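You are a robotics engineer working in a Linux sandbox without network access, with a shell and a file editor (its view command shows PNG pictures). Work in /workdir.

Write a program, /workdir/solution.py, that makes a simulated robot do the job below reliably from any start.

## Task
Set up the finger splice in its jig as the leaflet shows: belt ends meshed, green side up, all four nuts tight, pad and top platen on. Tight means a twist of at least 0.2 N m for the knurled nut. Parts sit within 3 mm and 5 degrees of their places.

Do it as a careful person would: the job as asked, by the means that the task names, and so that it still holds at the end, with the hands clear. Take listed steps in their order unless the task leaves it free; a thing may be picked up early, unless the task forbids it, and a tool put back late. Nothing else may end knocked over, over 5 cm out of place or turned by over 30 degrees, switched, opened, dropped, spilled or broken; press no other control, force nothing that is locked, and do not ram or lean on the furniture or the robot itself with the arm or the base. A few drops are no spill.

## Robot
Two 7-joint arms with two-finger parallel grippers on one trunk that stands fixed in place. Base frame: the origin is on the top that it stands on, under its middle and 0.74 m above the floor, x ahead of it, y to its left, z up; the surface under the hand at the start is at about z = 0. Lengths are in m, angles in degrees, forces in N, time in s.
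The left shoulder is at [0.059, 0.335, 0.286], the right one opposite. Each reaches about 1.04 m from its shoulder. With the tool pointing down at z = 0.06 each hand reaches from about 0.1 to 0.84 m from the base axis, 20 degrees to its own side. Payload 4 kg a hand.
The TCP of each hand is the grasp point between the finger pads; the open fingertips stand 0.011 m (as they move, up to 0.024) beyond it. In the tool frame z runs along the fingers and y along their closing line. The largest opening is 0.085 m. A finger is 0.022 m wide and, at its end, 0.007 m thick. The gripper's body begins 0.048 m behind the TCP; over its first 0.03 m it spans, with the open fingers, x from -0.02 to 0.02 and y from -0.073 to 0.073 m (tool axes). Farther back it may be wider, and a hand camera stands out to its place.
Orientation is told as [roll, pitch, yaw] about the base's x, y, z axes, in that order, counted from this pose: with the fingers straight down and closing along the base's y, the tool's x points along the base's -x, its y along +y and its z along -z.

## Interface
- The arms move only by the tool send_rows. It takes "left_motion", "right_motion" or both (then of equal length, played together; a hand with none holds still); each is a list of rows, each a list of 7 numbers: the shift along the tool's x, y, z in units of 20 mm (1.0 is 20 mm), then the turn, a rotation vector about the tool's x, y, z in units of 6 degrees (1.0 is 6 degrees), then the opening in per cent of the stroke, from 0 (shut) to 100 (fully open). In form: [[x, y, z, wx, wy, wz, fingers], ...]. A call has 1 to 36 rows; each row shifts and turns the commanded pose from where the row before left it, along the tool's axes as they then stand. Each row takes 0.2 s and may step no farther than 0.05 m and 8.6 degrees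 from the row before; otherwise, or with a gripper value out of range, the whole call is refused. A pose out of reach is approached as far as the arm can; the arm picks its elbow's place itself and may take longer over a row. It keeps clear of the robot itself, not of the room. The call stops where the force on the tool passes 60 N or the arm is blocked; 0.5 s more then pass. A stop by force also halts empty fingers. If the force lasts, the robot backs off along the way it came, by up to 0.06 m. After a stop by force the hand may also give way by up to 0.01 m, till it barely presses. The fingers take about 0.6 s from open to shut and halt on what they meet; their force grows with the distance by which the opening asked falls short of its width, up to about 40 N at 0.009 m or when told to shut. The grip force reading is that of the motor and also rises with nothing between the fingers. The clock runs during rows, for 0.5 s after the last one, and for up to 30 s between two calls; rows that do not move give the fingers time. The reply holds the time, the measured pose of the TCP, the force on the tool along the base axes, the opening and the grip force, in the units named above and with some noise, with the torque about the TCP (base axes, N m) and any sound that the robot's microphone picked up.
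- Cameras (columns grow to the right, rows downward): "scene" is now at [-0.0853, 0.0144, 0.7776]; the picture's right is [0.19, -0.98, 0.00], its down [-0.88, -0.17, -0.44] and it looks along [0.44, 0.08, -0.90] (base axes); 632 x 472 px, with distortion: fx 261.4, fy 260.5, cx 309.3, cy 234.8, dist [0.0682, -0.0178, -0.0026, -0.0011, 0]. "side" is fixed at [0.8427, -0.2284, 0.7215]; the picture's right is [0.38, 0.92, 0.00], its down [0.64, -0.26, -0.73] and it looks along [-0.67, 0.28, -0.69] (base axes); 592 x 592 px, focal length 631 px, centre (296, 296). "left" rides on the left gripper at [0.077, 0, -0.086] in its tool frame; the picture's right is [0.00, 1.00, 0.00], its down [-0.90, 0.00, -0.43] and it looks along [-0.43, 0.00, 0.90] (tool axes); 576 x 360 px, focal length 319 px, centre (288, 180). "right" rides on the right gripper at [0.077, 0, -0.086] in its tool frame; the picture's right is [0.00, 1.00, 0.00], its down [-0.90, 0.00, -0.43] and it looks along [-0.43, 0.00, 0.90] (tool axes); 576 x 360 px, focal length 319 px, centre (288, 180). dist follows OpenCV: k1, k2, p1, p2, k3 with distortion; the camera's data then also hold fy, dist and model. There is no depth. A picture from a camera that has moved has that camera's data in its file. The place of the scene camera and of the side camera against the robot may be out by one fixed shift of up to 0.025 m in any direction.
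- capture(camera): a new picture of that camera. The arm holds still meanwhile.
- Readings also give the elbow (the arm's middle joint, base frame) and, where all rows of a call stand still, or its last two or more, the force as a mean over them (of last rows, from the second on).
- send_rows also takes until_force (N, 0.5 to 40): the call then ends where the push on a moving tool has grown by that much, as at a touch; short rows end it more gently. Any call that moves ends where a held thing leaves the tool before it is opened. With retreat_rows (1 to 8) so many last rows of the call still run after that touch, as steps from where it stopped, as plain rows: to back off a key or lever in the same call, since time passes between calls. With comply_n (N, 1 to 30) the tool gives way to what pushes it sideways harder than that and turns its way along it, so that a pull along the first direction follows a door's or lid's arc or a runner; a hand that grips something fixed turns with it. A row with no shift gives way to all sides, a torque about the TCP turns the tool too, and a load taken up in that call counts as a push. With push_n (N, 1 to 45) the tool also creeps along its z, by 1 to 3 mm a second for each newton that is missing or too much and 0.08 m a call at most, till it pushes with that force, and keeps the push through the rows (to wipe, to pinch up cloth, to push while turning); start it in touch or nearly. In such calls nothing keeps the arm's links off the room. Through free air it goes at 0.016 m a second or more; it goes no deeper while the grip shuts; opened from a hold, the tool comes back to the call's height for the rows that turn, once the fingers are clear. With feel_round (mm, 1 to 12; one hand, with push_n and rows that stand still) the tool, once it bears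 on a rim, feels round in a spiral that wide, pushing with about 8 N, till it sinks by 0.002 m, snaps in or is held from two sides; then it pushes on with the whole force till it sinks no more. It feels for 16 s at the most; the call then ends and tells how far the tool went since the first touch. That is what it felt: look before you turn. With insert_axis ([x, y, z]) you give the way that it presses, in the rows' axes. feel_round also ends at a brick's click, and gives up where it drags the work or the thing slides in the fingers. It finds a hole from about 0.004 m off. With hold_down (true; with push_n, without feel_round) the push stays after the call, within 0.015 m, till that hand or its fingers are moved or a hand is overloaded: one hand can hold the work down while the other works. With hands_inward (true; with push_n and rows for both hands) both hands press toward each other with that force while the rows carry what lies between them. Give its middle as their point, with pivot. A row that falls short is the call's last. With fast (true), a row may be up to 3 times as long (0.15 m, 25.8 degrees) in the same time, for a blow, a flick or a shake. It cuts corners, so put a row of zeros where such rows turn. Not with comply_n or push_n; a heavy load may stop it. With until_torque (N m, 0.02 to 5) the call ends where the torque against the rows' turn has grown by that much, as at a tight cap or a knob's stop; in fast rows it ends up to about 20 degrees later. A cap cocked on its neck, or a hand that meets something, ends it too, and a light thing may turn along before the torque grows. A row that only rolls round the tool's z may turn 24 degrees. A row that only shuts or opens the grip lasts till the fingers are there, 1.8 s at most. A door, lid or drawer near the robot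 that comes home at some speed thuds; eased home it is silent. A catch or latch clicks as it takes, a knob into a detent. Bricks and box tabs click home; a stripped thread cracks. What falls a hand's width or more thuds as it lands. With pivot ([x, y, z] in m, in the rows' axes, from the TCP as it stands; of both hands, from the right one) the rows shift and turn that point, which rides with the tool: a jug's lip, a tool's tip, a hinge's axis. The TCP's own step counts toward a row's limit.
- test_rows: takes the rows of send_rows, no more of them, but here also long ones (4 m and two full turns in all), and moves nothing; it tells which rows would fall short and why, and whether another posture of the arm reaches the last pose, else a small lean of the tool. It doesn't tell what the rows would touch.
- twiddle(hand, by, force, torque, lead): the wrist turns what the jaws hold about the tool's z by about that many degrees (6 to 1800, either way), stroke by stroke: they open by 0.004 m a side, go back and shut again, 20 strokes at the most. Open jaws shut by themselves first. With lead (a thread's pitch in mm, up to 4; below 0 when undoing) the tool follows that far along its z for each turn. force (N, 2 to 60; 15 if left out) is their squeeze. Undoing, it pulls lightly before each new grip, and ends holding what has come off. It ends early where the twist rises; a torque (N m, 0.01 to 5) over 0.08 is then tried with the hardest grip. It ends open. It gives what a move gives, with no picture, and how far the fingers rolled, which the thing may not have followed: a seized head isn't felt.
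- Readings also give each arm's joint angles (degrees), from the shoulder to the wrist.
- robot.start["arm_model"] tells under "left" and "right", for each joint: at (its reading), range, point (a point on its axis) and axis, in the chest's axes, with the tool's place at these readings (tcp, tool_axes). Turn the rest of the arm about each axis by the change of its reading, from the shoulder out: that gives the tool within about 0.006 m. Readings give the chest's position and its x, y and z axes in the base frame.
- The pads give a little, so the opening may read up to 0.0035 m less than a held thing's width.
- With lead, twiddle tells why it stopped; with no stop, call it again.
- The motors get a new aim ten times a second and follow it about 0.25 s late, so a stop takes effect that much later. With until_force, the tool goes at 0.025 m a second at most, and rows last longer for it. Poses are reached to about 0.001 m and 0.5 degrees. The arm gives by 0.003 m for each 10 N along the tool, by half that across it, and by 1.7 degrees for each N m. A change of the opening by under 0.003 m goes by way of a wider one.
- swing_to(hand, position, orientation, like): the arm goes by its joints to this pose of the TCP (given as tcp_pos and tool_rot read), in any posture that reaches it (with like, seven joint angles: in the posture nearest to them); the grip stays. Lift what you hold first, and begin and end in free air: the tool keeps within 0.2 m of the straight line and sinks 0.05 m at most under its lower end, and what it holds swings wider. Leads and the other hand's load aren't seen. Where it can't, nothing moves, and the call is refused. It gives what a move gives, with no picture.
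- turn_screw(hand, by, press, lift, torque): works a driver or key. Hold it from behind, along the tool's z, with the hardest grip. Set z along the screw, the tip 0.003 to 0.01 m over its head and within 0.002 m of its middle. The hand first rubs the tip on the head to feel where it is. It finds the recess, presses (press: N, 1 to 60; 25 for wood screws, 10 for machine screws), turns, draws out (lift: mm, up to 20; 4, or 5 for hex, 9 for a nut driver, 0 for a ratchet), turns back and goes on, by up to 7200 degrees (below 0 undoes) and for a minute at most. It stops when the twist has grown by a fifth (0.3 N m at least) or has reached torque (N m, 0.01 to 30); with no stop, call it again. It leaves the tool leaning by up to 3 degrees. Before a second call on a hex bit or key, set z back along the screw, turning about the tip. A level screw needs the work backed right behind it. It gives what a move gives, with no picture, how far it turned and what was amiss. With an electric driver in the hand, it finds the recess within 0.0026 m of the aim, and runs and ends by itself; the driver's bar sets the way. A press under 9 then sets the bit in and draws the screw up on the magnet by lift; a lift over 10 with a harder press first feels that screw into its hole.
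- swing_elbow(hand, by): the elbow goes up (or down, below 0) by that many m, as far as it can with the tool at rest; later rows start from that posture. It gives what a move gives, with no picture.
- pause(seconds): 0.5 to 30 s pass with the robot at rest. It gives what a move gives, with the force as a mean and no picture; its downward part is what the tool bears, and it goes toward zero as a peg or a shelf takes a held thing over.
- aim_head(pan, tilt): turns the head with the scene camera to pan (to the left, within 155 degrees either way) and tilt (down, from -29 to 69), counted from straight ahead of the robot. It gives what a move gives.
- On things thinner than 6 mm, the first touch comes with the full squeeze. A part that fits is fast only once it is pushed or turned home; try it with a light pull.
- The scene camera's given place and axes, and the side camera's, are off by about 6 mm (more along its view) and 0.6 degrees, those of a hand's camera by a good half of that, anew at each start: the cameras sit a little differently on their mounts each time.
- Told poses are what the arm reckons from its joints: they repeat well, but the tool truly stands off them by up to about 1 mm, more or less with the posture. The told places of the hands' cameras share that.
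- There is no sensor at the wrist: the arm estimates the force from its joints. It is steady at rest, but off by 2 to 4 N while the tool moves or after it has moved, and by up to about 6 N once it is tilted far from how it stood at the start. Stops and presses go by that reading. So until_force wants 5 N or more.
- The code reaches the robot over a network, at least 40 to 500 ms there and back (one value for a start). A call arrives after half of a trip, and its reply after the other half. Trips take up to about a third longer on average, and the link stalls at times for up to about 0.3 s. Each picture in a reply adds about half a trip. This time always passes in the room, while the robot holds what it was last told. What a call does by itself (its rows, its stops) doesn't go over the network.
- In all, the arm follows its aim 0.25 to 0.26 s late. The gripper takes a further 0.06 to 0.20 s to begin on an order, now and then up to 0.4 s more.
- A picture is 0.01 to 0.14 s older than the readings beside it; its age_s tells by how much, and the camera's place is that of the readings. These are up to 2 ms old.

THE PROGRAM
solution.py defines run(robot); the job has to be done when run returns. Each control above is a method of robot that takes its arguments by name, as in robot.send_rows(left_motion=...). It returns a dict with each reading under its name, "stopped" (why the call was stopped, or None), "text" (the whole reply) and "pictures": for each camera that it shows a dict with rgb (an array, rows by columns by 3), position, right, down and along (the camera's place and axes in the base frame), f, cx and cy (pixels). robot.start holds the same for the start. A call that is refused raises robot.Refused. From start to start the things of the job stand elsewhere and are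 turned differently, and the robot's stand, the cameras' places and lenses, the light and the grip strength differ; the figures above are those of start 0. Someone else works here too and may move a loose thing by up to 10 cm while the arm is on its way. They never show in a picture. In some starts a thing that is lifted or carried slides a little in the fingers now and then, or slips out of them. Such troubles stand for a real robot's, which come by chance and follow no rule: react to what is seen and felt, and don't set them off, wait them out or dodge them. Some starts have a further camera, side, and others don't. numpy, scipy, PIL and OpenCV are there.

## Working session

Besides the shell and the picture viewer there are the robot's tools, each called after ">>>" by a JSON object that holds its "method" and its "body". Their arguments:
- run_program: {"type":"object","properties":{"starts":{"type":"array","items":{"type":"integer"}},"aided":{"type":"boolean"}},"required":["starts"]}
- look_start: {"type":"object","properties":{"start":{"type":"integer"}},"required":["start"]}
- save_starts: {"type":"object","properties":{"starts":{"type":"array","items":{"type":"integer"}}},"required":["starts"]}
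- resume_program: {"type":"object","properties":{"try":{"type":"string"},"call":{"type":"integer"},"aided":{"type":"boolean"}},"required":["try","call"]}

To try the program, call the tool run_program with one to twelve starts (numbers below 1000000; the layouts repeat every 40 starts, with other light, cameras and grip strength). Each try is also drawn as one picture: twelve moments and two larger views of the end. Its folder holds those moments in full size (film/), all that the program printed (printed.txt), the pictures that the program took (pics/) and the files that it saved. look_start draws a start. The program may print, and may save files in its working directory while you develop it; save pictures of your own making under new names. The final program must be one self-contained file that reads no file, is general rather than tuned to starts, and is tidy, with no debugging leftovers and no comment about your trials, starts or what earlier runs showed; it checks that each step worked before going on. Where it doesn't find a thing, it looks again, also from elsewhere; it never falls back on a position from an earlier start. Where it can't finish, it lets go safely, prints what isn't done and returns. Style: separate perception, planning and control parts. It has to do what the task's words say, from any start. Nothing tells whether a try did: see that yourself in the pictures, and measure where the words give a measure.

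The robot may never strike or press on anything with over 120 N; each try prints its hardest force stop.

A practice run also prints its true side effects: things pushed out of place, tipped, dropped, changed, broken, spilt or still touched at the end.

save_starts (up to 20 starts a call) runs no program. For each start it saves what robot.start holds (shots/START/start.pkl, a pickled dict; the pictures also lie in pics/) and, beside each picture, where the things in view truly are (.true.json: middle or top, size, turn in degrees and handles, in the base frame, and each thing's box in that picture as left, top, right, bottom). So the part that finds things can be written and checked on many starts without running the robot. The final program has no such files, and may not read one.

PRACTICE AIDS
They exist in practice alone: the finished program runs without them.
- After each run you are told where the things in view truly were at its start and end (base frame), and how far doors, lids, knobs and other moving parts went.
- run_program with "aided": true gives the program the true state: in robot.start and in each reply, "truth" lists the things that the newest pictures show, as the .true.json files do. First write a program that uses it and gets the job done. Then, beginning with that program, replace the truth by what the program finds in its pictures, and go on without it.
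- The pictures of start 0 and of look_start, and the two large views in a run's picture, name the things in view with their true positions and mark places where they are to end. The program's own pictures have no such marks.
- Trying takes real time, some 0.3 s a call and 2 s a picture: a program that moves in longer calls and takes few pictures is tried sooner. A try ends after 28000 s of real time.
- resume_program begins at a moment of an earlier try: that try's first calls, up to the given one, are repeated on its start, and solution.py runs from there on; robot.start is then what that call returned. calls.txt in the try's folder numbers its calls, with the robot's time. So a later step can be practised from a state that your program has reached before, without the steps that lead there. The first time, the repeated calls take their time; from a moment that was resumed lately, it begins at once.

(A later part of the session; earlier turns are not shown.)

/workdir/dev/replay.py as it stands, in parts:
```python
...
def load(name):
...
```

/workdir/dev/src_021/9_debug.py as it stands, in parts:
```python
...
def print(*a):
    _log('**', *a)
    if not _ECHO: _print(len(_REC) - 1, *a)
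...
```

```bash
cd /workdir/dev; cat src/6_job.py
```

```text
# ======================================================================================================
# The job
# ======================================================================================================

TIGHT_TORQUE, ASKED_TORQUE, SNUG_TORQUE = 0.26, 0.34, 0.08
SNUG_GAP = 0.8 * MM                 # left under a bar's first nut, so that the bar stays level for the second
NUDGES = np.array([(0, 0), (0, 0), (0, 0.5), (0, -0.5), (0.6, 0), (-0.6, 0), (0, 1), (0, -1)]) * MM
TRIES_PER_SEAT = 15
# Where to look for a part that is hidden: distance and direction from the shoulder, outward in degrees.
LOOKOUTS = ((0.23, 30), (0.23, -50), (0.23, 110), (0.48, 0), (0.48, -50), (0.48, 110), (0.64, -25), (0.64, 25))


class Job:
    def __init__(self, robot):
        self.robot = robot
        self.arms = [Arm(robot, side) for side in ('left', 'right')]
        self.world = World()
        self.planner = Planner(self.world, self.arms)
        self.scene_shift = np.zeros(3)

    def do(self):
        """Takes the leaflet's steps in their order, and goes on after a mishap."""
        self.get_bearings()
        tries, mishap = collections.Counter(), False
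        while seat := self.world.next_seat():
            tries[seat] += 1
            if tries[seat] > TRIES_PER_SEAT:
                raise GivingUp(f'the {seat.kind.name} could not be put in its place')
            try:
                if mishap:
                    self.recover(seat)
                    mishap = False
                self.work_on(seat)
            except Trouble as trouble:
                print(f'Trying again: {trouble}.')
                mishap = True
        self.park_all()

    def work_on(self, seat):
        if not seat.filled:
            self.bring(seat)
        if seat.filled:
            if seat.kind is NUT:
                self.run_down(seat)
            seat.done, self.world.mislaid = True, None

    def undone(self):
        seats = self.world.seats
        loose = [seat for seat in seats if seat.kind is NUT and not (seat.done and self.world.mate(seat).done)]
        return ([f'{seat.kind.name} not in place' for seat in seats if not seat.filled]
                + ['nut not tight' for seat in loose if seat.filled])

    # -------------------------------------------------------------------------------- moving about

    def move(self, arm, tool):
        """Takes an arm to a pose in free air, the other one parked; tells whether there was a way."""
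        legs = self.planner.space(arm).route(tool)
        if legs is None or not self.make_way(arm).can_go(sum(legs, []), arm.jaws):
            return False
        arm.go(*legs)
        return True

    def make_way(self, arm):
        for other in self.arms:
            if other is not arm:
                self.park(other)
        return arm

    def park(self, arm):
        if arm.parked:
            return
        arm.raise_elbow()
        legs = self.planner.space(arm).route(arm.chain.parked)
        if legs and arm.can_go(sum(legs, []), arm.jaws):
            arm.go(*legs)
        else:
            self.climb(arm)
        if not gap(arm.tool, arm.chain.parked)[0] < 0.02 or abs(arm.joints[[2, 4]]).max() > 75 * DEG:
            arm.swing_to_parked()
        arm.parked = True

    def park_all(self):
        for arm in self.arms:
            self.park(arm)

    @staticmethod
    def climb(arm):
        """Lifts the hand over the leaflet's height, drawing it in where it is far out."""
        arm.go(line(arm.tool, arm.chain.raised(arm.tool, 0.37)))

    # -------------------------------------------------------------------------------- finding things

    def scene_view(self, picture=None):
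        picture = picture or self.robot.capture(camera='scene')['pictures']['scene']
        return View(picture, shifted(told_camera(picture), self.scene_shift))

    def get_bearings(self):
        """Finds the jig and the leaflet, measures both hand cameras against the jig, and notes the parts."""
        world = self.world
        for arm in self.arms:
            self.climb(arm)
        self.park_all()
        for aim in (None, (0, 62), (35, 55), (-35, 55)):
            if aim:
                self.robot.aim_head(pan=aim[0], tilt=aim[1])
            view = self.scene_view()
            world.jig = find_jig(view, (0.45, 0), 0.55)
            if world.jig is not None:
                world.leaflet = find_leaflet(view, world.jig)
            if world.leaflet is not None:
                break
        if world.jig is None:
            raise Trouble('the jig was not found')
        seen_jig, seen_leaflet = world.jig, world.leaflet
        for arm in sorted(self.arms, key=lambda arm: -norm(arm.chain.shoulder - world.jig[:3, 3])):
            self.measure_camera(arm)
            self.scene_shift = (world.jig - seen_jig)[:3, 3]
            if seen_leaflet is not None:
                world.leaflet = shifted(seen_leaflet, self.scene_shift)
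        if world.jig is seen_jig:
            raise Trouble('neither hand camera made out the jig')
        world.note(self.scene_view(view.picture), world.jig[:3, 3], 0.6)

    def measure_camera(self, arm):
        """Looks at the jig with the hand turned in several ways, which shows how its camera really sits."""
        world, told_mount, sightings = self.world, arm.mount, []
        spots = apply(world.jig, [(u * MM, 0, 0) for u in (0, 30, -30, 60, -60, 90, -90)])
        spot = min(spots, key=lambda spot: arm.chain.strain(pose(spot + 0.1 * UP, POINTING_DOWN)))
        for twist, height in ((0, 0.17), (100, 0.1), (0, 0.1), (-100, 0.1), (50, 0.13), (-50, 0.13), (150, 0.13)):
            if len(sightings) < 4 and self.move(arm, arm.chain.upright(spot + UP * height, twist * DEG)):
                view = arm.look()
                arm.tint = view.tint if arm.tint is None else arm.tint
                rough = world.jig if sightings else find_jig(view, world.jig[:3, 3], 0.06)
                fit = rough is not None and fit_jig(view, nearest_like(2, rough, world.jig), reach=12)
                if fit and fit.share > 0.8:
                    sightings.append((arm.tool, inverse(view.camera) @ fit.pose))
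                    arm.mount, world.jig = calibrate(told_mount, sightings)

    def look_around(self, arm, half):
        """Notes the parts that a hand's camera sees around the spot it points at."""
        view = arm.look()
        self.world.note(view, view.aim, half)
        return view

    def look_over_jig(self):
        """Looks at the whole jig from its two long sides; yields after each look."""
        for side in SIGNS:
            tool = self.world.jig @ level_pose(0, 19 * MM * side, 0.13, side * 90 * DEG) @ pose(axes=POINTING_DOWN)
            for arm in sorted(self.arms, key=lambda arm: arm.parked):
                if self.move(arm, tool):
                    yield self.look_around(arm, 0.25)
                    break

    def lookouts(self):
        """Looks for parts from ever more places; yields after each look."""
        for arm in self.arms:
            if not arm.parked and self.move(arm, arm.chain.upright(arm.tool[:3, 3] * (1, 1, 0) + 0.25 * UP, 0)):
                yield self.look_around(arm, 0.3)
        if self.world.mislaid:
            yield from self.look_over_jig()
        self.park_all()
        yield self.world.note(self.scene_view(), self.world.jig[:3, 3], 0.7)
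        for arm in self.arms:
            yield self.look_around(arm, 0.42)
        for (reach, azimuth), arm in itertools.product(LOOKOUTS, self.arms):
            angle = azimuth * DEG * np.sign(arm.chain.shoulder[1])
            spot = apply(level_pose(*arm.chain.shoulder[:2], 0, angle), (reach, 0, 0.33))
            if self.move(arm, arm.chain.upright(spot, 0)):
                yield self.look_around(arm, 0.42)

    def jig_in(self, view, part_solid):
        """The jig's pose as this very view shows it, for comparison with a part in the same view."""
        world = self.world
        fit = fit_jig(view, world.jig, (world.seated() + part_solid).grown(2 * MM), reach=5)
        return fit.pose if fit.good and gap(fit.pose, world.jig)[0] < 5 * MM else world.jig

    # -------------------------------------------------------------------------------- taking a part

    def plan_for(self, seat, arms, parts):
        """The best plan to bring one of these parts nearer to the seat that the robot confirms, or None."""
        def plans():
            yield from itertools.islice(self.planner.direct_plans(arms, parts, seat), 12)
            yield from itertools.islice(self.planner.fetch_plans(arms, parts, seat, self.scene_view()), 20)
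            yield from itertools.islice(self.planner.drag_plans(arms, parts), 8)

        if not parts:
            return None
        for arm in arms:
            if not arm.parked:
                arm.raise_elbow()
        return next((plan for plan in plans() if self.make_way(plan.arm).can_go(plan.path, plan.grip.opening)), None)

    def choose(self, seat, lookouts):
        """A plan for the seat. Goes on looking for parts as long as there is none."""
        for _ in itertools.chain([None], lookouts):
            plan = self.plan_for(seat, self.arms, self.world.next_parts(seat.kind))
            if plan:
                return plan
        raise GivingUp(f'no {seat.kind.name} was found in reach')

    def take(self, seat):
        """Goes to a part for the seat, makes sure of where it lies, and lifts it."""
        lookouts, plan = self.lookouts(), None
        for _ in range(10):
            sought = plan or self.choose(seat, lookouts)
            arm = sought.arm
            arm.jaws = sought.grip.opening
            arm.go(*sought.approach)
            plan = self.plan_for(seat, [arm], self.world.check(arm.look(), sought.part))
            if not plan:
                self.planner.failures.append(sought.part.pose @ sought.grip.hold)
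            elif max(np.divide(gap(arm.tool, plan.approach[-1][-1]), (40 * MM, 35 * DEG))) < 1:
                self.grasp(plan)
                return plan
        raise Trouble(f'no {seat.kind.name} stayed where it was seen')

    def grasp(self, plan):
        arm, part, grip, world = plan.arm, plan.part, plan.grip, self.world
        tool = part.pose @ grip.hold
        self.planner.failures.append(tool)
        arm.jaws = grip.opening
        arm.go(*plan.approach)
        arm.settle(above(part.pose) @ grip.hold, 3)
        doubt = 6 * MM * part.askew
        if arm.feel(shifted(tool, (2 * MM + doubt) * UP), 9) and arm.tool[2, 3] > tool[2, 3] + 3 * MM + doubt:
            raise Trouble(f'the fingers met something on their way to the {part.kind.name}')
        world.parts.remove(part)
        seen = world.exact(arm.look(), part, world.loose_solid(exact=True))
        if not seen and (part.askew or part.kind.tip):
            seen = part             # it is seen at a flat angle from here, which often tells nothing
        play = (12 * MM, np.pi) if part.askew else (6 * MM, 15 * DEG)
        if not seen or max(np.divide(gap(seen.pose, part.pose), play)) > 1:
            raise Trouble(f'the {part.kind.name} is not between the fingers')
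        if part.askew:
            tool = shifted(tool, (seen.pose - part.pose)[:3, 3] * (1, 1, 0))
            arm.settle(shifted(tool, UP * (arm.tool - tool)[2, 3]), 2)
            if arm.feel(shifted(tool, -4 * MM * UP), 7, 2 * MM):
                arm.rise(2.5 * MM)
        else:
            arm.settle(seen.pose @ grip.hold, 1.3)
        if grip.drags:
            self.drag(plan)
        else:
            self.pick_up(arm, grip)
        self.planner.failures.pop()

    def drag(self, plan):
        """Presses the shut fingers on the part under them, and slides it to the plan's goal."""
        arm = plan.arm
        arm.feel(shifted(arm.tool, -4 * MM * UP), 7, 2 * MM)
        arm.send(line(arm.tool, shifted(arm.tool, (plan.goal - plan.part.pose)[:3, 3]), 3 * MM), push_n=10)
        self.world.parts.append(Part(plan.part.kind, plan.goal, 10 * MM))
        arm.rise(CARRY_HEIGHT)

    def pick_up(self, arm, grip):
        """Shuts the fingers on the part between them, and lifts it."""
        if not arm.shut(grip):
            raise Trouble(f'the fingers did not hold the {grip.kind.name}')
        lifted = above(arm.load_pose) @ grip.hold
        if arm.feel(shifted(arm.tool, 12 * MM * UP), 18):
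            arm.release()
            raise Trouble(f'the {grip.kind.name} did not come free')
        arm.go(line(arm.tool, lifted, 20 * MM))
        arm.grip = grip.placing
        self.check_grip(arm)

    @staticmethod
    def check_grip(arm):
        """Measures how the part sits in the fingers. Gives the view."""
        view = arm.look()
        fit = not arm.grip.span and fit_held(view, arm.grip.kind, arm.load_pose)
        if fit and fit.good:
            arm.grip = replace(arm.grip, hold=inverse(fit.pose) @ arm.tool)
        return view

    # -------------------------------------------------------------------------------- placing a part

    def carry(self, arm, goals):
        """Carries the held part to above one of the goals. Gives that goal, or None if there is no way."""
        for slack in (2 * MM, 8 * MM):
            way = self.planner.space(arm, slack).carry(arm.joints, arm.tool, arm.grip, goals)
            if way and arm.can_go(sum(way[1], []) + way[2], arm.jaws):
                arm.go(*way[1])
                return way[0]
            arm.raise_elbow()
        return None

    def put_down(self, arm, stops):
        """Leaves the held part at one of the stops on the bench or, with no way there, where it is."""
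        stop = self.carry(arm, stops)
        if stop is not None:
            self.check_grip(arm)
            arm.settle(above(stop) @ arm.grip.hold, 4)
        tool = shifted(arm.tool, -UP * arm.load_pose[2, 3])
        if not arm.feel(shifted(tool, 5 * MM * UP), 10):
            tips = apply(arm.tool, finger_reach(arm.width) * UP)
            arm.feel(shifted(arm.tool, -(tips[2] + 2 * MM) * UP), 7, 2 * MM)
        self.world.parts.append(Part(arm.grip.kind, levelled(arm.load_pose), (10 if arm.grip.span else 3) * MM))
        arm.release()
        arm.go(line(arm.tool, arm.tool @ pose(-25 * MM * UP), 10 * MM))
        arm.rise(CARRY_HEIGHT - 20 * MM)

    def line_up(self, arm, place):
        """Holds the part at a place over the jig, going by pictures that show both. Gives the jig's pose."""
        for _ in range(4):
            view = self.check_grip(arm)
            jig = self.jig_in(view, arm.grip.load.at(arm.tool))
            target = jig @ place @ arm.grip.hold
            error, height = arm.error(target), (arm.tool - target)[2, 3]
            if height > 5 * MM:
                arm.settle(shifted(target, UP * height), 3)
                if arm.feel(target, 10):
                    raise Trouble(f'the {arm.grip.kind.name} met something over the jig')
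                continue
            arm.settle(target)
            if error < 4:
                break
        return jig

    def put_in(self, arm, seat, goal):
        """Puts the held part in its seat, and lets go of it."""
        if self.carry(arm, [goal]) is None:
            self.planner.failures.append(shifted(arm.tool, UP * (seat.kind.stand - CARRY_HEIGHT)))
            raise Trouble(f'there is no way to carry the {seat.kind.name} to its place')
        place = inverse(self.world.jig) @ goal
        if seat.kind is NUT:
            place = self.wind_back(arm, place)
        for x, y in NUDGES:
            stages = [place @ pose((x, y, 0)) @ stage for stage in (*seat.way_in, pose())]
            jig = self.line_up(arm, shifted(stages[0], UP * (seat.entry + 3 * MM - place[2, 3])))
            waiting = arm.tool
            *way_in, seated = (jig @ stage @ arm.grip.hold for stage in stages)
            if self.start_nut(arm, seated) if seat.kind is NUT else self.lower(arm, way_in, seated):
                arm.release()
                return
            arm.rise((waiting - arm.tool)[2, 3])
        raise Trouble(f'the {seat.kind.name} did not go into its place')

    @staticmethod
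    def lower(arm, way_in, seated):
        """Takes the part along its way in, and down till it bears; tells whether that is in its seat."""
        if any(arm.feel(stage, 9, 2 * MM) for stage in way_in):
            return False
        if way_in:
            arm.settle(way_in[-1])
        pressed = shifted(seated, -2.5 * MM * UP)
        arm.send(line(arm.tool, seated, 2 * MM) + line(seated, pressed, 2 * MM) + [pressed], until_force=9)
        return arm.tool[2, 3] < seated[2, 3] + 2.2 * MM

    def sits(self, arm, seat):
        """Whether the hand's camera shows a part lying true in the seat."""
        world, view = self.world, arm.look()
        jig = self.jig_in(view, seat.kind.solid.at(world.jig @ seat.pose))
        cover = world.seated().grown(-0.5 * MM) + world.seated(seat.kind.colour).grown(2 * MM)
        return lies_true(view, seat, jig, cover)

    def bring(self, seat):
        """Takes a part to the seat, or to a stop on the way there."""
        plan = self.take(seat)
        arm = plan.arm
        if not plan.seated:
            if arm.grip:
                self.put_down(arm, [plan.goal])
            return
        self.put_in(arm, seat, plan.goal)
        if seat.kind is not NUT:
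            arm.rise(CARRY_HEIGHT - seat.pose[2, 3])
            if not self.sits(arm, seat):
                raise Trouble(f'the {seat.kind.name} does not lie true in its place')
        seat.filled = True

    # -------------------------------------------------------------------------------- after a mishap

    def recover(self, seat):
        """Frees the working arm, and looks at what has become of the part."""
        world, at_jig = self.world, False
        world.mislaid = seat.kind
        for arm in self.arms:
            if arm.parked:
                continue
            at_jig = not arm.grip and world.over_jig(arm.tool, 60 * MM)
            self.free(arm, seat)
            if at_jig and not seat.filled:
                seat.filled = self.nut_on(arm, seat) is not None if seat.kind is NUT else self.sits(arm, seat)
            if not seat.filled:
                self.look_around(arm, 0.25)
        if not seat.filled and (at_jig or world.missing(seat.kind)):
            for _ in self.look_over_jig():
                if not world.missing(seat.kind):
                    break

    def free(self, arm, seat):
        """Lifts the hand clear, and lays what it still holds on a free spot of the bench."""
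        if not arm.grip:
            arm.release()
        lift = CARRY_HEIGHT + 30 * MM - arm.tool[2, 3]
        if lift > 0 and arm.feel(shifted(arm.tool, lift * UP), 20):
            arm.release()
            arm.rise(lift)
        if arm.grip:
            self.put_down(arm, self.planner.free_stops(seat, self.scene_view()))

    # -------------------------------------------------------------------------------- the nuts

    def wind_back(self, arm, place):
        """Turns the held nut anticlockwise over its stud, to gain room for its first turn. Gives its place."""
        stud = self.world.jig @ place
        space = self.planner.space(arm)
        arm.raise_elbow()
        for twist in (150, 170, 120, 90):
            angle = twist * DEG - arm.chain.twist(arm.tool)
            back = orbit(arm.tool, stud, angle)
            path = back + orbit(back[-1], stud, -FIRST_TURN)
            if space.trail(arm.joints, path, arm.body, space.solid) is not None and arm.can_go(path, arm.jaws):
                arm.go(back)
                return place @ level_pose(0, 0, 0, angle)
        raise Trouble('the wrist has no room to start the nut')

    def start_nut(self, arm, seated):
        """Sets the nut on its stud and gives it a first turn. Tells whether the thread then holds it."""
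        touching = shifted(seated, UP * (THREAD_START - BAR_TOP))
        arm.feel(shifted(touching, -3.5 * MM * UP), 6, 1 * MM)
        if arm.tool[2, 3] > touching[2, 3] + 1.3 * MM:
            return False
        stud = seated @ inverse(arm.grip.hold)
        pressing = shifted(arm.tool, -1 * MM * UP)
        arm.send([pressing] + orbit(pressing, stud, -FIRST_TURN, PITCH))
        low = arm.tool[2, 3]
        arm.feel(shifted(arm.tool, 6 * MM * UP), 11, 1.5 * MM)
        if arm.tool[2, 3] < low + 2 * MM:
            return True
        arm.rise(4 * MM)
        arm.go(orbit(arm.tool, stud, FIRST_TURN))
        return False

    def nut_on(self, arm, seat):
        """The pose of the nut on a stud, as the hand's camera shows it, and the gap under it; or None."""
        view = arm.look()
        stud = self.jig_in(view, NUT.solid.at(self.world.jig @ seat.pose)) @ seat.pose
        fit = best_fit(view, NUT, shifted(stud, 2 * MM * UP), spread_of(0.15, 0.15, 3, 0.1, 0.1, 1),
                       [pose(), pose(3 * MM * UP)], reach=10)
        return (fit.pose, (inverse(stud) @ fit.pose)[2, 3]) if fit.good else None

    def straddle(self, seat):
        """Puts open fingers round the nut on a stud. Gives the arm, the nut's pose and the gap under it."""
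        stud = self.world.jig @ seat.pose
        lift = UP * (NUT.tip_height + finger_reach(NUT.width))
        for arm in self.arms:
            if not arm.parked and norm((arm.tool - stud)[:2, 3]) < 5 * MM:
                break
        else:
            arm = self.reach_over(above(stud)[:3, 3] + lift)
        for _ in range(2):
            seen = self.nut_on(arm, seat)
            if seen is None:
                seat.filled = seat.done = False
                raise Trouble('there is no nut on the stud')
            target = pose(seen[0][:3, 3] + lift, turn(UP * (yaw_of(arm.tool) + np.pi)) @ POINTING_DOWN)
            height = arm.tool[2, 3] - target[2, 3]
            if height < 5 * MM:
                break
            arm.settle(shifted(target, UP * height), 3)
            arm.set_jaws(NUT.width + 13 * MM)
            if arm.feel(target, 9):
                raise Trouble('the fingers met something on their way to the nut')
        arm.settle(target, 1.3)
        return arm, *seen

    def reach_over(self, point):
        """Takes whichever arm can to this point over the jig, with the hand upright."""
        for arm in self.arms:
            if not arm.parked and arm.tool[2, 3] < point[2] - 5 * MM:
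                arm.rise(point[2] - arm.tool[2, 3])
        for arm in sorted(self.arms, key=lambda arm: arm.chain.strain(pose(point, POINTING_DOWN)) + 0.6 * arm.parked):
            for twist in (np.clip(arm.chain.twist(arm.tool), -1, 1), 0, 1.5, -1.5):
                if self.move(arm, arm.chain.upright(point, twist)):
                    return arm
        raise Trouble('no arm reaches the stud')

    def run_down(self, seat):
        """Runs a started nut down. When both nuts of its bar are on, tightens them by turns."""
        mate = self.world.mate(seat)
        for nut in (seat, mate, seat) if mate.filled else (seat,):
            arm = self.screw_down(nut, tight=mate.filled)
        arm.rise(CARRY_HEIGHT - BAR_TOP)

    def screw_down(self, seat, tight):
        """Turns a nut till it is tight, or else till it is nearly down. Gives the arm that did it."""
        before = np.inf
        for _ in range(6):
            arm, nut, space_below = self.straddle(seat)
            if not tight and space_below < SNUG_GAP + 0.5 * MM:
                return arm
            if space_below > max(before - 0.5 * MM, 2.5 * MM):
                self.start_again(arm, seat, nut)
                before = np.inf
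                continue
            turns = 5 if tight else min(space_below - SNUG_GAP, 2.9 * MM) / PITCH
            torque = arm.twiddle(turns * 2 * np.pi, ASKED_TORQUE if tight else SNUG_TORQUE)
            if tight and torque >= TIGHT_TORQUE and self.straddle(seat)[2] < 2.5 * MM:
                return arm
            if not tight and torque:
                return arm
            before = space_below
        raise Trouble('the nut did not come tight')

    def start_again(self, arm, seat, nut):
        """Lifts a nut that does not follow the thread off its stud, and starts it anew."""
        seat.filled = seat.done = False
        self.pick_up(arm, Grip(NUT, inverse(nut) @ arm.tool))
        self.put_in(arm, seat, self.world.jig @ seat.pose)
        seat.filled = True

    def let_go(self):
        """Leaves the bench safely after giving up."""
        for arm in self.arms:
            with contextlib.suppress(Trouble, self.robot.Refused):
                if not arm.parked:
                    self.free(arm, self.world.next_seat())
                    self.park(arm)


def run(robot):
    job = Job(robot)
    try:
        job.do()
        print('The splice is set up.')
    except (Trouble, GivingUp, robot.Refused) as reason:
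        job.let_go()
        print(f'Stopped, as {reason}. Not done: {", ".join(job.undone()) or "parking the arms"}.')
```

```bash
cd /workdir/dev; cat src/5_control.py; cat resume.py; cat lg.sh; ls /workdir /workdir/tries 2>/dev/null | head -80
```

```text
# ======================================================================================================
# Control
# ======================================================================================================

ROWS_PER_CALL = 36
PARKED_JOINTS = [-65, 19, 0, 79, 0, 82, 0]


class Trouble(Exception):
    """A step did not work."""


class GivingUp(Exception):
    """A step did not work, though it was tried in all the ways there are."""


class Arm:
    """One arm with its gripper and its camera. Each move starts from the measured pose."""

    def __init__(self, robot, side):
        self.robot, self.side = robot, side
        start = robot.start
        self.chain = Chain(start['arm_model'][side], pose(start['chest position'], np.transpose(start['chest axes'])))
        self.read(start)
        self.mount = inverse(self.tool) @ told_camera(start['pictures'][side])
        self.jaws = FULL_OPENING    # the opening asked
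        self.grip = None            # how it holds a part
        self.least_width = 0.0      # under which the part is gone
        self.parked = False
        self.tint = None

    def read(self, reply):
        angles = reply[f'{self.side}_tool_rot']
        axes = Rotation.from_euler('xyz', angles, degrees=True).as_matrix() @ POINTING_DOWN
        self.tool = pose(reply[f'{self.side}_tcp_pos'], axes)
        self.joints = np.radians(reply[f'{self.side}_joint angles'])
        self.width = reply[f'{self.side}_width']
        return reply

    @property
    def body(self):
        hand = gripper(self.width)
        return hand + self.grip.load if self.grip else hand

    @property
    def load_pose(self):
        return self.tool @ inverse(self.grip.hold)

    def look(self):
        picture = self.robot.capture(camera=self.side)['pictures'][self.side]
        return View(picture, self.tool @ self.mount, self.tint, fingers(self.width).grown(2 * MM).at(self.tool))

    def rows(self, path, opening):
        steps = [inverse(here) @ there for here, there in zip([self.tool] + path, path)]
        percent = float(np.clip(100 * opening / FULL_OPENING, 0, 100))
        return [[*map(float, step[:3, 3] / (20 * MM)), *map(float, turn_vector(step[:3, :3]) / (6 * DEG)), percent]
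                for step in steps]

    def can_go(self, path, opening):
        """Whether the robot itself finds the path in reach and clear of its own body."""
        sparse = path[::-1][::1 + len(path) // ROWS_PER_CALL][::-1]
        try:
            reply = self.robot.test_rows(**{f'{self.side}_motion': self.rows(sparse, opening)})
        except self.robot.Refused:
            return False
        return 'fall short' not in reply['text']

    def send(self, path, **options):
        """Runs a path; gives why it was stopped, or None."""
        self.parked = False
        rows = self.rows(path, self.jaws)
        for first in range(0, len(rows), ROWS_PER_CALL):
            motion = {f'{self.side}_motion': rows[first:first + ROWS_PER_CALL]}
            stopped = self.read(self.robot.send_rows(**motion, **options))['stopped']
            if self.grip and (self.width < self.least_width or 'left the tool' in (stopped or '')):
                name, self.grip = self.grip.kind.name, None
                raise Trouble(f'the {name} slipped out of the {self.side} hand')
            if stopped:
                return stopped
        return None

    def go(self, *legs):
        for leg in legs:
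            stopped = self.send(leg + leg[-1:])
            distance, angle = gap(self.tool, leg[-1])
            if stopped or distance > 12 * MM or angle > 4 * DEG:
                raise Trouble(f'the {self.side} arm did not get where it was sent')

    def error(self, target):
        """How far the tool is from a pose, in units of what the arm can hold."""
        x, y, z = (target - self.tool)[:3, 3]
        return max(np.hypot(x, y) / (0.45 * MM), abs(z) / (0.8 * MM), gap(self.tool, target)[1] / (0.5 * DEG))

    def settle(self, target, tolerance=1.0):
        """Goes a short way to a pose, and takes out what is left of the error."""
        for _ in range(3):
            if self.error(target) < tolerance:
                return
            self.go(line(self.tool, target, 20 * MM))

    def feel(self, target, force, step=5 * MM):
        """Goes toward a pose until it touches something; tells whether it did."""
        return bool(self.send(line(self.tool, target, step) + [target], until_force=force))

    def rise(self, height):
        self.go(line(self.tool, shifted(self.tool, UP * height)))

    def set_jaws(self, opening):
        self.grip = None
        if abs(opening - self.jaws) > 0.5 * MM:
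            self.jaws = opening
            self.send([self.tool] * 3)

    def shut(self, grip):
        """Shuts the jaws on a part; tells whether they hold something of its width."""
        kind = grip.kind
        self.set_jaws(0.0 if kind.squeeze == 1 else grip.placing.width - kind.squeeze * 9 * MM)
        least = min(kind.height, grip.span) if grip.span else kind.width
        if least - 4 * MM < self.width < max(grip.width, kind.width) + 2 * MM:
            self.grip = grip
            self.least_width = max(min(self.width, least) - 3.5 * MM, (min(self.width, least) + self.jaws) / 2)
        return self.grip is not None

    def release(self):
        width = max(self.width, self.grip.width) if self.grip else self.width
        self.set_jaws(min(width + 2 * RELEASE_PLAY + 1 * MM, FULL_OPENING))

    def raise_elbow(self):
        """Brings the elbow back to the top of its circle, from where the arm turns farthest both ways."""
        if abs(self.joints[[2, 4]]).max() > 25 * DEG:
            with contextlib.suppress(self.robot.Refused):
                self.read(self.robot.swing_elbow(hand=self.side, by=0.3))

    def swing_to_parked(self):
        angles = Rotation.from_matrix(self.chain.parked[:3, :3] @ POINTING_DOWN).as_euler('xyz', degrees=True)
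        self.read(self.robot.swing_to(hand=self.side, position=self.chain.parked[:3, 3].tolist(),
                                      orientation=angles.tolist(), like=PARKED_JOINTS))

    def twiddle(self, angle, torque):
        """Turns a nut clockwise by up to angle. Gives the torque at which it stopped, 0 if it did not."""
        text = self.read(self.robot.twiddle(hand=self.side, by=float(angle / DEG), force=15, torque=torque,
                                            lead=PITCH / MM))['text']
        self.jaws = self.width
        slipped = re.search(r'at about ([\d.]+) N m', text)
        if slipped:
            return float(slipped.group(1))
        return torque if 'rose to the torque asked for' in text else 0.0
"""resume.py RUN:CALL:FILLED[:UPTO] ... appends a resume hook to solution.py (after build.sh [inject N])."""
from views import *
import base64
cases={}
for a in sys.argv[1:]:
    run,n,filled,*upto=a.split(':'); n=int(n); c=ctx(run); rec=c['rec']
    start={k:v for k,v in rec[0][2].items() if k!='text'}
    for p in start['pictures'].values(): p.pop('file',None)
    side=next(s for i in range(n,0,-1) for s in ('left','right') if f'{s}_motion' in rec[i][1] and rec[i][0]=='send_rows')
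    cases[a]=dict(start=start,side=side,at=rec[n][2][f'{side}_tcp_pos'],filled=int(filled),upto=int(upto[0]) if upto else int(filled)+1,**{k:c[k] for k in('mount','tint','jig','leaflet','shift')})
    print(a,side,rec[n][0],rec[n][2]['t'])
open('/workdir/solution.py','a').write('''
import base64 as _b64
_CASES = _pickle.loads(_b64.b64decode(%r))
_run0 = _run
def _run(robot):
    name, case = min(_CASES.items(), key=lambda c: norm(np.subtract(c[1]['at'], robot.start[c[1]['side'] + '_tcp_pos'])))
    _log('RESUME', name)
    robot.start = {**case['start'], **{k: v for k, v in robot.start.items() if k != 'pictures'}}
    def bearings(job):
        w = job.world; w.jig, w.leaflet, job.scene_shift = case['jig'], case['leaflet'], case['shift']
        for a in job.arms: a.mount, a.tint, a.parked = case['mount'][a.side], case['tint'][a.side], a.side != case['side']; a.jaws = a.width
        for s in w.seats[:case['filled']]: s.filled = s.done = True
        w.note(job.scene_view(), w.jig[:3, 3], 0.6)
    Job.get_bearings = bearings
    work, first = Job.work_on, [1]
    def work_on(job, seat):
        if first: first.pop(); raise Trouble('RESUMED')
        if job.world.seats.index(seat) >= case['upto']: print('DEV done'); job.world.seats = []; return
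        work(job, seat)
    Job.work_on = work_on
    def no_run_down(job, seat):
        arm = next(a for a in job.arms if not a.parked); arm.rise(max(0.001, 0.1 - arm.tool[2, 3]))
    Job.run_down = no_run_down
    _run0(robot)
'''%base64.b64encode(pickle.dumps(cases)).decode())
#!/bin/bash
# lg.sh RUN [from to] : short log
awk -v a=${2:-0} -v b=${3:-99999} '$1>=a && $1<=b' /workdir/runs/$1/log.txt | grep -v 'note =\|feel = F\|fit_jig\|fit_held\|recover$\|^ *[0-9]* *[0-9]* *plan_for = none' | sed 's/legs.*//; s/  */ /g; s/array//' | cut -c1-${4:-140}
/workdir:
dev
pics
runs
shots
solution.py
start0
```

```bash
cd /workdir/dev; cat collect.py; cat stress.py; cat lib.py; cat views.py
```

```text
"""collect.py RUN... : perception calls of recorded tries -> calls_RUN.pkl"""
import sys,pickle,replay,numpy as np,traceback
def plain(x):
    n=type(x).__name__
    if n=='Kind': return ('Kind',x.name,round(float(x.tip),3))
    if n=='Boxes': return ('Boxes',x.centre,x.axes,x.half)
    if n=='Part': return ('Part',plain(x.kind),x.pose.copy(),x.blur)
    if n=='Seat': return ('Seat',plain(x.kind),x.pose)
    if n=='Fit': return ('Fit',x.pose,x.share,x.count)
    if n=='View': return ('View',{k:v for k,v in x.picture.items() if k!='rgb'},x.camera,plain(x.cover))
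    if n=='World': return ('World',x.jig,x.leaflet,[s.filled for s in x.seats],[plain(p) for p in x.parts],x.mislaid and plain(x.mislaid))
    if isinstance(x,list): return [plain(y) for y in x]
    return x
for run in sys.argv[1:]:
    G={'__name__':'x'}; exec(compile(open(f'/workdir/runs/{run}/solution.py').read().split('# ---- development only')[0],'sol','exec'),G)
    R=replay.Replay(run); out=[]; depth=[0]
    def hook(owner,name):
        f=owner[name] if isinstance(owner,dict) else getattr(owner,name)
        def g(*a,**k):
            top=not depth[0]; A=[plain(x) for x in a] if top else None; K={q:plain(v) for q,v in k.items()}; depth[0]+=1
            try: r=f(*a,**k)
            finally: depth[0]-=1
            if top: out.append((R.n,name,A,K,plain(a[0].parts) if name=='note' else plain(r)))
            return r
        if isinstance(owner,dict): owner[name]=g
        else: setattr(owner,name,g)
    for n in('find_jig','find_leaflet','fit_jig','fit_held','lies_true','best_fit','bare_bench'): hook(G,n)
    for n in('note','exact'): hook(G['World'],n)
    try: G['Job'](R).do()
    except (replay.Done,G['Trouble'],G['GivingUp']) as e: print(e)
    print(run,R.n,len(out)); pickle.dump(out,open(f'/workdir/dev/calls_{run}.pkl','wb'))
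"""stress.py RUN VARIANT... : perception calls on changed pictures"""
from lib import *
import collections
VAR=dict(same=(None,0,0,0,0),hot=(300,0,0,0,0),hotter=(330,0,0,0,0),dark=(125,0,0,0,0),red=(215,.32,-.26,0,0),redhot=(260,.25,-.26,0,0),blue=(215,-.1,0,0,0),bluehot=(280,-.05,-.05,0,0),green=(200,-.08,-.3,0,0),pink=(200,.22,-.03,0,0),blur=(None,0,0,1.0,0),grain=(None,0,0,0,5))
KS={(k.name,round(float(k.tip),3)):k for k in KINDS+NUTS}
def check(run,variant,verbose=True,only=None):
    calls=pickle.load(open(f'calls_{run}.pkl','rb')); level,r,b,blur,grain=VAR[variant]; gains={}; tints={}; rng=np.random.default_rng(0)
    load=lambda p:cv2.imread(p['file'])[:,:,::-1]
    side=lambda p:p['file'].split('_')[-1][:-4]
    pics=collections.defaultdict(list)
    for c in calls:
        for a in c[2]:
            if isinstance(a,tuple) and a[0]=='View' and a[1]['file'] not in [q['file'] for q in pics[side(a[1])]]: pics[side(a[1])].append(a[1])
    for s,ps in pics.items():
        t=bench_tint(load(ps[0])); lv=[]
        for p in ps[::1+len(ps)//12]:
            c=log_colours(load(p)); m=(abs(c[...,:2]-t)<.04).all(2)&(c[...,2]>4)
            if m.sum()>3000: lv.append(np.exp(np.percentile(c[...,2][m],70)))
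        g=level/np.percentile(lv,85) if level else 1.
        gains[s]=g*np.exp([r-t[0],0,b-t[1]]) if r or b else g*np.ones(3)
    def changed(p):
        im=load(p).astype(np.float32)*gains[side(p)]
        if blur: im=cv2.GaussianBlur(im,(0,0),blur)
        if grain: im=im+rng.normal(0,grain,im.shape)
        return np.clip(im,0,255).round().astype(np.uint8)
    for s in pics: tints[s]=None if s=='scene' else bench_tint(changed(pics[s][0]))
    cache={}
    def real(x):
        if isinstance(x,list): return [real(y) for y in x]
        if not(isinstance(x,tuple) and x and isinstance(x[0],str)): return x
        n=x[0]
        if n=='Kind': return KS[x[1:]]
        if n=='Boxes': return Boxes(*x[1:])
        if n=='Part': return Part(real(x[1]),x[2],x[3])
        if n=='Seat': return Seat(real(x[1]),x[2],0)
        if n=='Fit': return Fit(*x[1:])
        if n=='View':
            key=(x[1]['file'],x[2].tobytes())
            if key not in cache: cache.clear(); cache[key]=View(dict(x[1],rgb=changed(x[1])),x[2],tints[side(x[1])],real(x[3]))
            return cache[key]
        if n=='World':
            w=World(); w.jig,w.leaflet=x[1:3]; w.parts=real(x[4]); w.mislaid=real(x[5])
            for s,f in zip(w.seats,x[3]): s.filled=f
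            return w
    bad=[]; errs=collections.defaultdict(list); bb=[0,0]
    for n,name,A,K,res in calls:
        if only and n not in only: continue
        A=real(A); K={k:real(v) for k,v in K.items()}; res=real(res)
        got=(getattr(World,name) if name in('note','exact') else globals()[name])(*A,**K)
        if only: check.last=(A,got,res)
        if name=='note':
            got=A[0].parts
            for p in res:
                m=[q for q in got if q.kind is p.kind and norm(q.middle-p.middle)<(20*MM if p.blur or q.blur else 1.5*MM)]
                near=norm((p.middle-A[2])[:2])<.03
                if (near or A[3]>.5) and(not m or(not p.blur and m[0].blur)): bad.append(f'{n}:note-{p.kind.name[:5]}{"" if not m else "~"}{"" if near else "(far)"}')
            for q in got:
                if not any(q.kind.name==p.kind.name and norm(q.middle-p.middle)<25*MM for p in res): bad.append(f'{n}:note+{q.kind.name[:5]}')
        elif name=='bare_bench': bb[0]+=res.all(); bb[1]+=got.all()
        elif name=='lies_true':
            if res!=got: bad.append(f'{n}:lies({A[1].kind.name[:5]})')
        elif name in('find_jig','find_leaflet'):
            if res is not None and(got is None or gap(got,nearest_like(2,res,got))[0]>12*MM): bad.append(f'{n}:{name}')
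        elif name=='exact':
            if res and not got: bad.append(f'{n}:exact({res.kind.name[:5]})')
            elif res: errs[name].append((norm(res.middle-got.middle)/MM,n))
        elif res.good:
            if not got.good or(name=='fit_jig' and K.get('reach')==12 and got.share<=.8<res.share): bad.append(f'{n}:{name}({got.share:.2f})')
            else: errs[name].append((norm((res.pose-got.pose)[:3,3])/MM,n))
    print(run,variant,'bare',bb[0],bb[1],' '.join(f'{k} {np.median([e[0] for e in v]):.2f}/{max(v)[0]:.2f}@{max(v)[1]}' for k,v in errs.items()),'| BAD',len(bad),' '.join(bad[:22]),flush=True)
if __name__=='__main__' and len(sys.argv)>2:
    for v in sys.argv[2:]: check(sys.argv[1],v)
import sys,glob,pickle,json,time
sys.path.insert(0,'/workdir/dev')
for _f in sorted(glob.glob('/workdir/dev/src/[1-6]*.py')): exec(compile(open(_f).read(),_f,'exec'))
from truth import things
from look import grid
np.set_printoptions(precision=2,suppress=True,linewidth=200)
NAMES={'lower platen':LOWER_PLATEN,'fingered belt end':BELT,'clamp bar':BAR,'knurled nut':NUT,'silicone pad':PAD,'top platen':TOP_PLATEN}
def true_part(t):
    k=NAMES[t['name']]; return Part(k,level_pose(*t['centre'][:2],t['foot_top_z'][0],(t['yaw']+(0 if k is BELT else 90))*DEG))
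def true_leaflet(t): return level_pose(*t['centre'][:2],0,(t['yaw']+90)*DEG)@pose((-.0965,0,0))
IDS=[i for i in range(40) if i!=19]
def draw(im,view,edges,T,k=1.5,col=(0,0,255),cover=None):
    for rows in edges(apply(inverse(T),view.eye)).values():
        X=apply(T,rows[:,:3]); X=X[view.shows(X,cover)]
        for q in view.project(X): cv2.circle(im,tuple(int(v*16) for v in (q+.5)*k-.5),12,col,-1,cv2.LINE_AA,4)
def big(view,k=1.5): return cv2.resize(view.rgb[:,:,::-1],None,fx=k,fy=k,interpolation=cv2.INTER_CUBIC)
def pic(run,name):
    p=json.load(open(f'/workdir/runs/{run}/pics/{name}.json')); p['rgb']=cv2.imread(f'/workdir/runs/{run}/pics/{name}.png')[:,:,::-1].copy(); return p
"""Views of a recorded try, with the current sources."""
from lib import *
import replay, os
_C={}
def ctx(run):
    if run not in _C:
        rec=replay.load(run); f=f'/workdir/runs/{run}/ctx.pkl'
        if not os.path.exists(f):
            n=int([l for l in open(f'/workdir/runs/{run}/log.txt') if 'get_bearings' in l][0].split()[0])
            G,job,R=replay.state(run,n)
            pickle.dump(dict(mount={a.side:a.mount for a in job.arms},tint={a.side:a.tint for a in job.arms},jig=job.world.jig,leaflet=job.world.leaflet,shift=job.scene_shift),open(f,'wb'))
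        _C[run]=dict(pickle.load(open(f,'rb')),rec=rec)
    return _C[run]
def reading(run,n,side):
    rec=ctx(run)['rec']; r=next(rec[i][2] for i in range(n,-1,-1) if isinstance(rec[i][2],dict) and f'{side}_tcp_pos' in rec[i][2])
    return pose(r[f'{side}_tcp_pos'],Rotation.from_euler('xyz',r[f'{side}_tool_rot'],degrees=True).as_matrix()@POINTING_DOWN),r[f'{side}_width']
def view_of(run,n):
    c=ctx(run); _,k,r=c['rec'][n]; side=k['camera']; p=replay.with_rgb(r)['pictures'][side]
    if side=='scene': return View(p,shifted(told_camera(p),c['shift']))
    tool,w=reading(run,n,side)
    return View(p,tool@c['mount'][side],c['tint'][side],fingers(w).grown(2*MM).at(tool))
def world_of(run,filled):
    c=ctx(run); w=World(); w.jig,w.leaflet=c['jig'],c['leaflet']
    for s in w.seats[:filled]: s.filled=s.done=True
    w.mislaid=w.seats[filled].kind
    return w
def show6(T):
    r=Rotation.from_matrix(T[:3,:3]).as_euler('xyz',degrees=True); return np.r_[T[:3,3]*1000,r].round(1)
def sheet(ims,cols,out='/tmp/a.png'):
    while len(ims)%cols: ims.append(ims[0]*0)
    cv2.imwrite(out,np.vstack([np.hstack(ims[i:i+cols]) for i in range(0,len(ims),cols)]))
```

```bash
cd /workdir/dev; python3 - <<'E'
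import replay
rec=replay.load('022_start11')
for i,(n,k,r) in enumerate(rec):
    if n=='twiddle':
        t=[l for l in r['text'].split('\n') if not l.startswith(('left_','right_','chest','head','t:'))]
        s=k['hand']
        print(i,round(r['t']),{a:(round(b,2) if isinstance(b,float) else b) for a,b in k.items()},r[s+'_tcp_pos'][2],r[s+'_width'],t)
E
./lg.sh 022_start11 170 330 | grep -i 'nut_on\|twiddle =\|\*\*\|====='
```

```text
200 343 {'hand': 'right', 'by': 1044.0, 'force': 15, 'torque': 0.08, 'lead': 1.0} 0.0659 0.0383 ['fingers rolled: 810.0', 'strokes: 6']
202 373 {'hand': 'right', 'by': 291.38, 'force': 15, 'torque': 0.08, 'lead': 1.0} 0.065 0.0383 ['fingers rolled: 291.0', 'strokes: 3']
230 473 {'hand': 'right', 'by': 1800.0, 'force': 15, 'torque': 0.34, 'lead': 1.0} 0.0648 0.0383 ['fingers rolled: 800.0', 'strokes: 5']
233 529 {'hand': 'right', 'by': 1800.0, 'force': 15, 'torque': 0.34, 'lead': 1.0} 0.0656 0.0389 ['fingers rolled: 418.0', 'strokes: 5', 'stopped: it turns too hard, or the strokes slip, at about 0.26 N m']
243 593 {'hand': 'right', 'by': 1800.0, 'force': 15, 'torque': 0.34, 'lead': 1.0} 0.0657 0.0383 ['fingers rolled: 347.0', 'strokes: 7', 'stopped: it turns too hard, or the strokes slip, at about 0.28 N m']
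253 660 {'hand': 'right', 'by': 1800.0, 'force': 15, 'torque': 0.34, 'lead': 1.0} 0.0659 0.0383 ['fingers rolled: 471.0', 'strokes: 7']
256 734 {'hand': 'right', 'by': 1800.0, 'force': 15, 'torque': 0.34, 'lead': 1.0} 0.0643 0.0383 ['fingers rolled: 771.0', 'strokes: 6']
259 802 {'hand': 'right', 'by': 1800.0, 'force': 15, 'torque': 0.34, 'lead': 1.0} 0.0662 0.0383 ['fingers rolled: 720.0', 'strokes: 5']
262 874 {'hand': 'right', 'by': 1800.0, 'force': 15, 'torque': 0.34, 'lead': 1.0} 0.0668 0.0389 ['fingers rolled: 547.0', 'strokes: 6', 'stopped: the twist at the wrist rose to the torque asked for']
297 984 {'hand': 'left', 'by': 1044.0, 'force': 15, 'torque': 0.08, 'lead': 1.0} 0.0679 0.0389 ['fingers rolled: 780.0', 'strokes: 5']
300 1016 {'hand': 'left', 'by': 325.73, 'force': 15, 'torque': 0.08, 'lead': 1.0} 0.0647 0.0389 ['fingers rolled: 326.0', 'strokes: 3']
356 1161 {'hand': 'right', 'by': 1800.0, 'force': 15, 'torque': 0.34, 'lead': 1.0} 0.0671 0.0383 ['fingers rolled: 810.0', 'strokes: 6']
359 1222 {'hand': 'right', 'by': 1800.0, 'force': 15, 'torque': 0.34, 'lead': 1.0} 0.0648 0.0383 ['fingers rolled: 540.0', 'strokes: 6']
362 1292 {'hand': 'right', 'by': 1800.0, 'force': 15, 'torque': 0.34, 'lead': 1.0} 0.0662 0.0389 ['fingers rolled: 440.0', 'strokes: 7']
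365 1357 {'hand': 'right', 'by': 1800.0, 'force': 15, 'torque': 0.34, 'lead': 1.0} 0.0662 0.0383 ['fingers rolled: 600.0', 'strokes: 6']
368 1427 {'hand': 'right', 'by': 1800.0, 'force': 15, 'torque': 0.34, 'lead': 1.0} 0.0664 0.0389 ['fingers rolled: 761.0', 'strokes: 5']
371 1489 {'hand': 'right', 'by': 1800.0, 'force': 15, 'torque': 0.34, 'lead': 1.0} 0.0662 0.0389 ['fingers rolled: 540.0', 'strokes: 6']
381 1573 {'hand': 'right', 'by': 1800.0, 'force': 15, 'torque': 0.34, 'lead': 1.0} 0.0688 0.0383 ['fingers rolled: 720.0', 'strokes: 7']
386 1638 {'hand': 'right', 'by': 1800.0, 'force': 15, 'torque': 0.34, 'lead': 1.0} 0.0668 0.0389 ['fingers rolled: 540.0', 'strokes: 5']
389 1708 {'hand': 'right', 'by': 1800.0, 'force': 15, 'torque': 0.34, 'lead': 1.0} 0.0667 0.0389 ['fingers rolled: 596.0', 'strokes: 6', 'stopped: it turns too hard, or the strokes slip, at about 0.24 N m']
393 1779 {'hand': 'right', 'by': 1800.0, 'force': 15, 'torque': 0.34, 'lead': 1.0} 0.0671 0.0389 ['fingers rolled: 456.0', 'strokes: 8', 'stopped: it turns too hard, or the strokes slip, at about 0.27 N m']
403 1831 {'hand': 'right', 'by': 1800.0, 'force': 15, 'torque': 0.34, 'lead': 1.0} 0.0672 0.0383 ['fingers rolled: 260.0', 'strokes: 6', 'stopped: it turns too hard, or the strokes slip, at about 0.25 N m']
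406 1874 {'hand': 'right', 'by': 1800.0, 'force': 15, 'torque': 0.34, 'lead': 1.0} 0.0656 0.0389 ['fingers rolled: 325.0', 'strokes: 4', 'stopped: it turns too hard, or the strokes slip, at about 0.28 N m']
415 1955 {'hand': 'right', 'by': 1800.0, 'force': 15, 'torque': 0.34, 'lead': 1.0} 0.0667 0.0383 ['fingers rolled: 618.0', 'strokes: 8']
418 2030 {'hand': 'right', 'by': 1800.0, 'force': 15, 'torque': 0.34, 'lead': 1.0} 0.067 0.0383 ['fingers rolled: 551.0', 'strokes: 8', 'stopped: it turns too hard, or the strokes slip, at about 0.28 N m']
171 241 work_on ===== nut real 343
196 279 nut_on = 3.87
200 343 twiddle = 0.0 1044 [285. -41.9 65.9]
201 343 nut_on = 1.61
202 373 twiddle = 0.0 291 [285.2 -42.4 65. ]
203 373 nut_on = 0.8
204 374 work_on ===== nut real 533
229 414 nut_on = 3.64
230 473 twiddle = 0.0 1800 [354.7 -41.8 64.8]
231 473 nut_on = 1.66
233 529 twiddle = 0.26 1800 [355.3 -42. 65.6]
234 529 nut_on = 0.4
238 533 nut_on = 0.76
241 536 nut_on = 0.82
243 593 twiddle = 0.28 1800 [284.7 -42.1 65.7]
244 593 nut_on = 0.79
249 596 nut_on = 0.36
251 598 nut_on = 0.43
253 660 twiddle = 0.0 1800 [355.3 -41.9 65.9]
254 660 nut_on = 0.71
256 734 twiddle = 0.0 1800 [355.6 -42.6 64.3]
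257 734 nut_on = 0.68
259 802 twiddle = 0.0 1800 [354.9 -42. 66.2]
260 802 nut_on = 0.71
262 874 twiddle = 0.34 1800 [355.4 -41.9 66.8]
263 874 nut_on = 0.5
265 876 work_on ===== nut real 1238
293 922 nut_on = 3.84
297 984 twiddle = 0.0 1044 [ 284.9 -198.4 67.9]
298 984 nut_on = 1.7
300 1016 twiddle = 0.0 326 [ 285.1 -198.1 64.7]
301 1016 nut_on = 0.58
302 1018 work_on ===== nut real 1410
328 1064 work_on ===== nut real 1469
```

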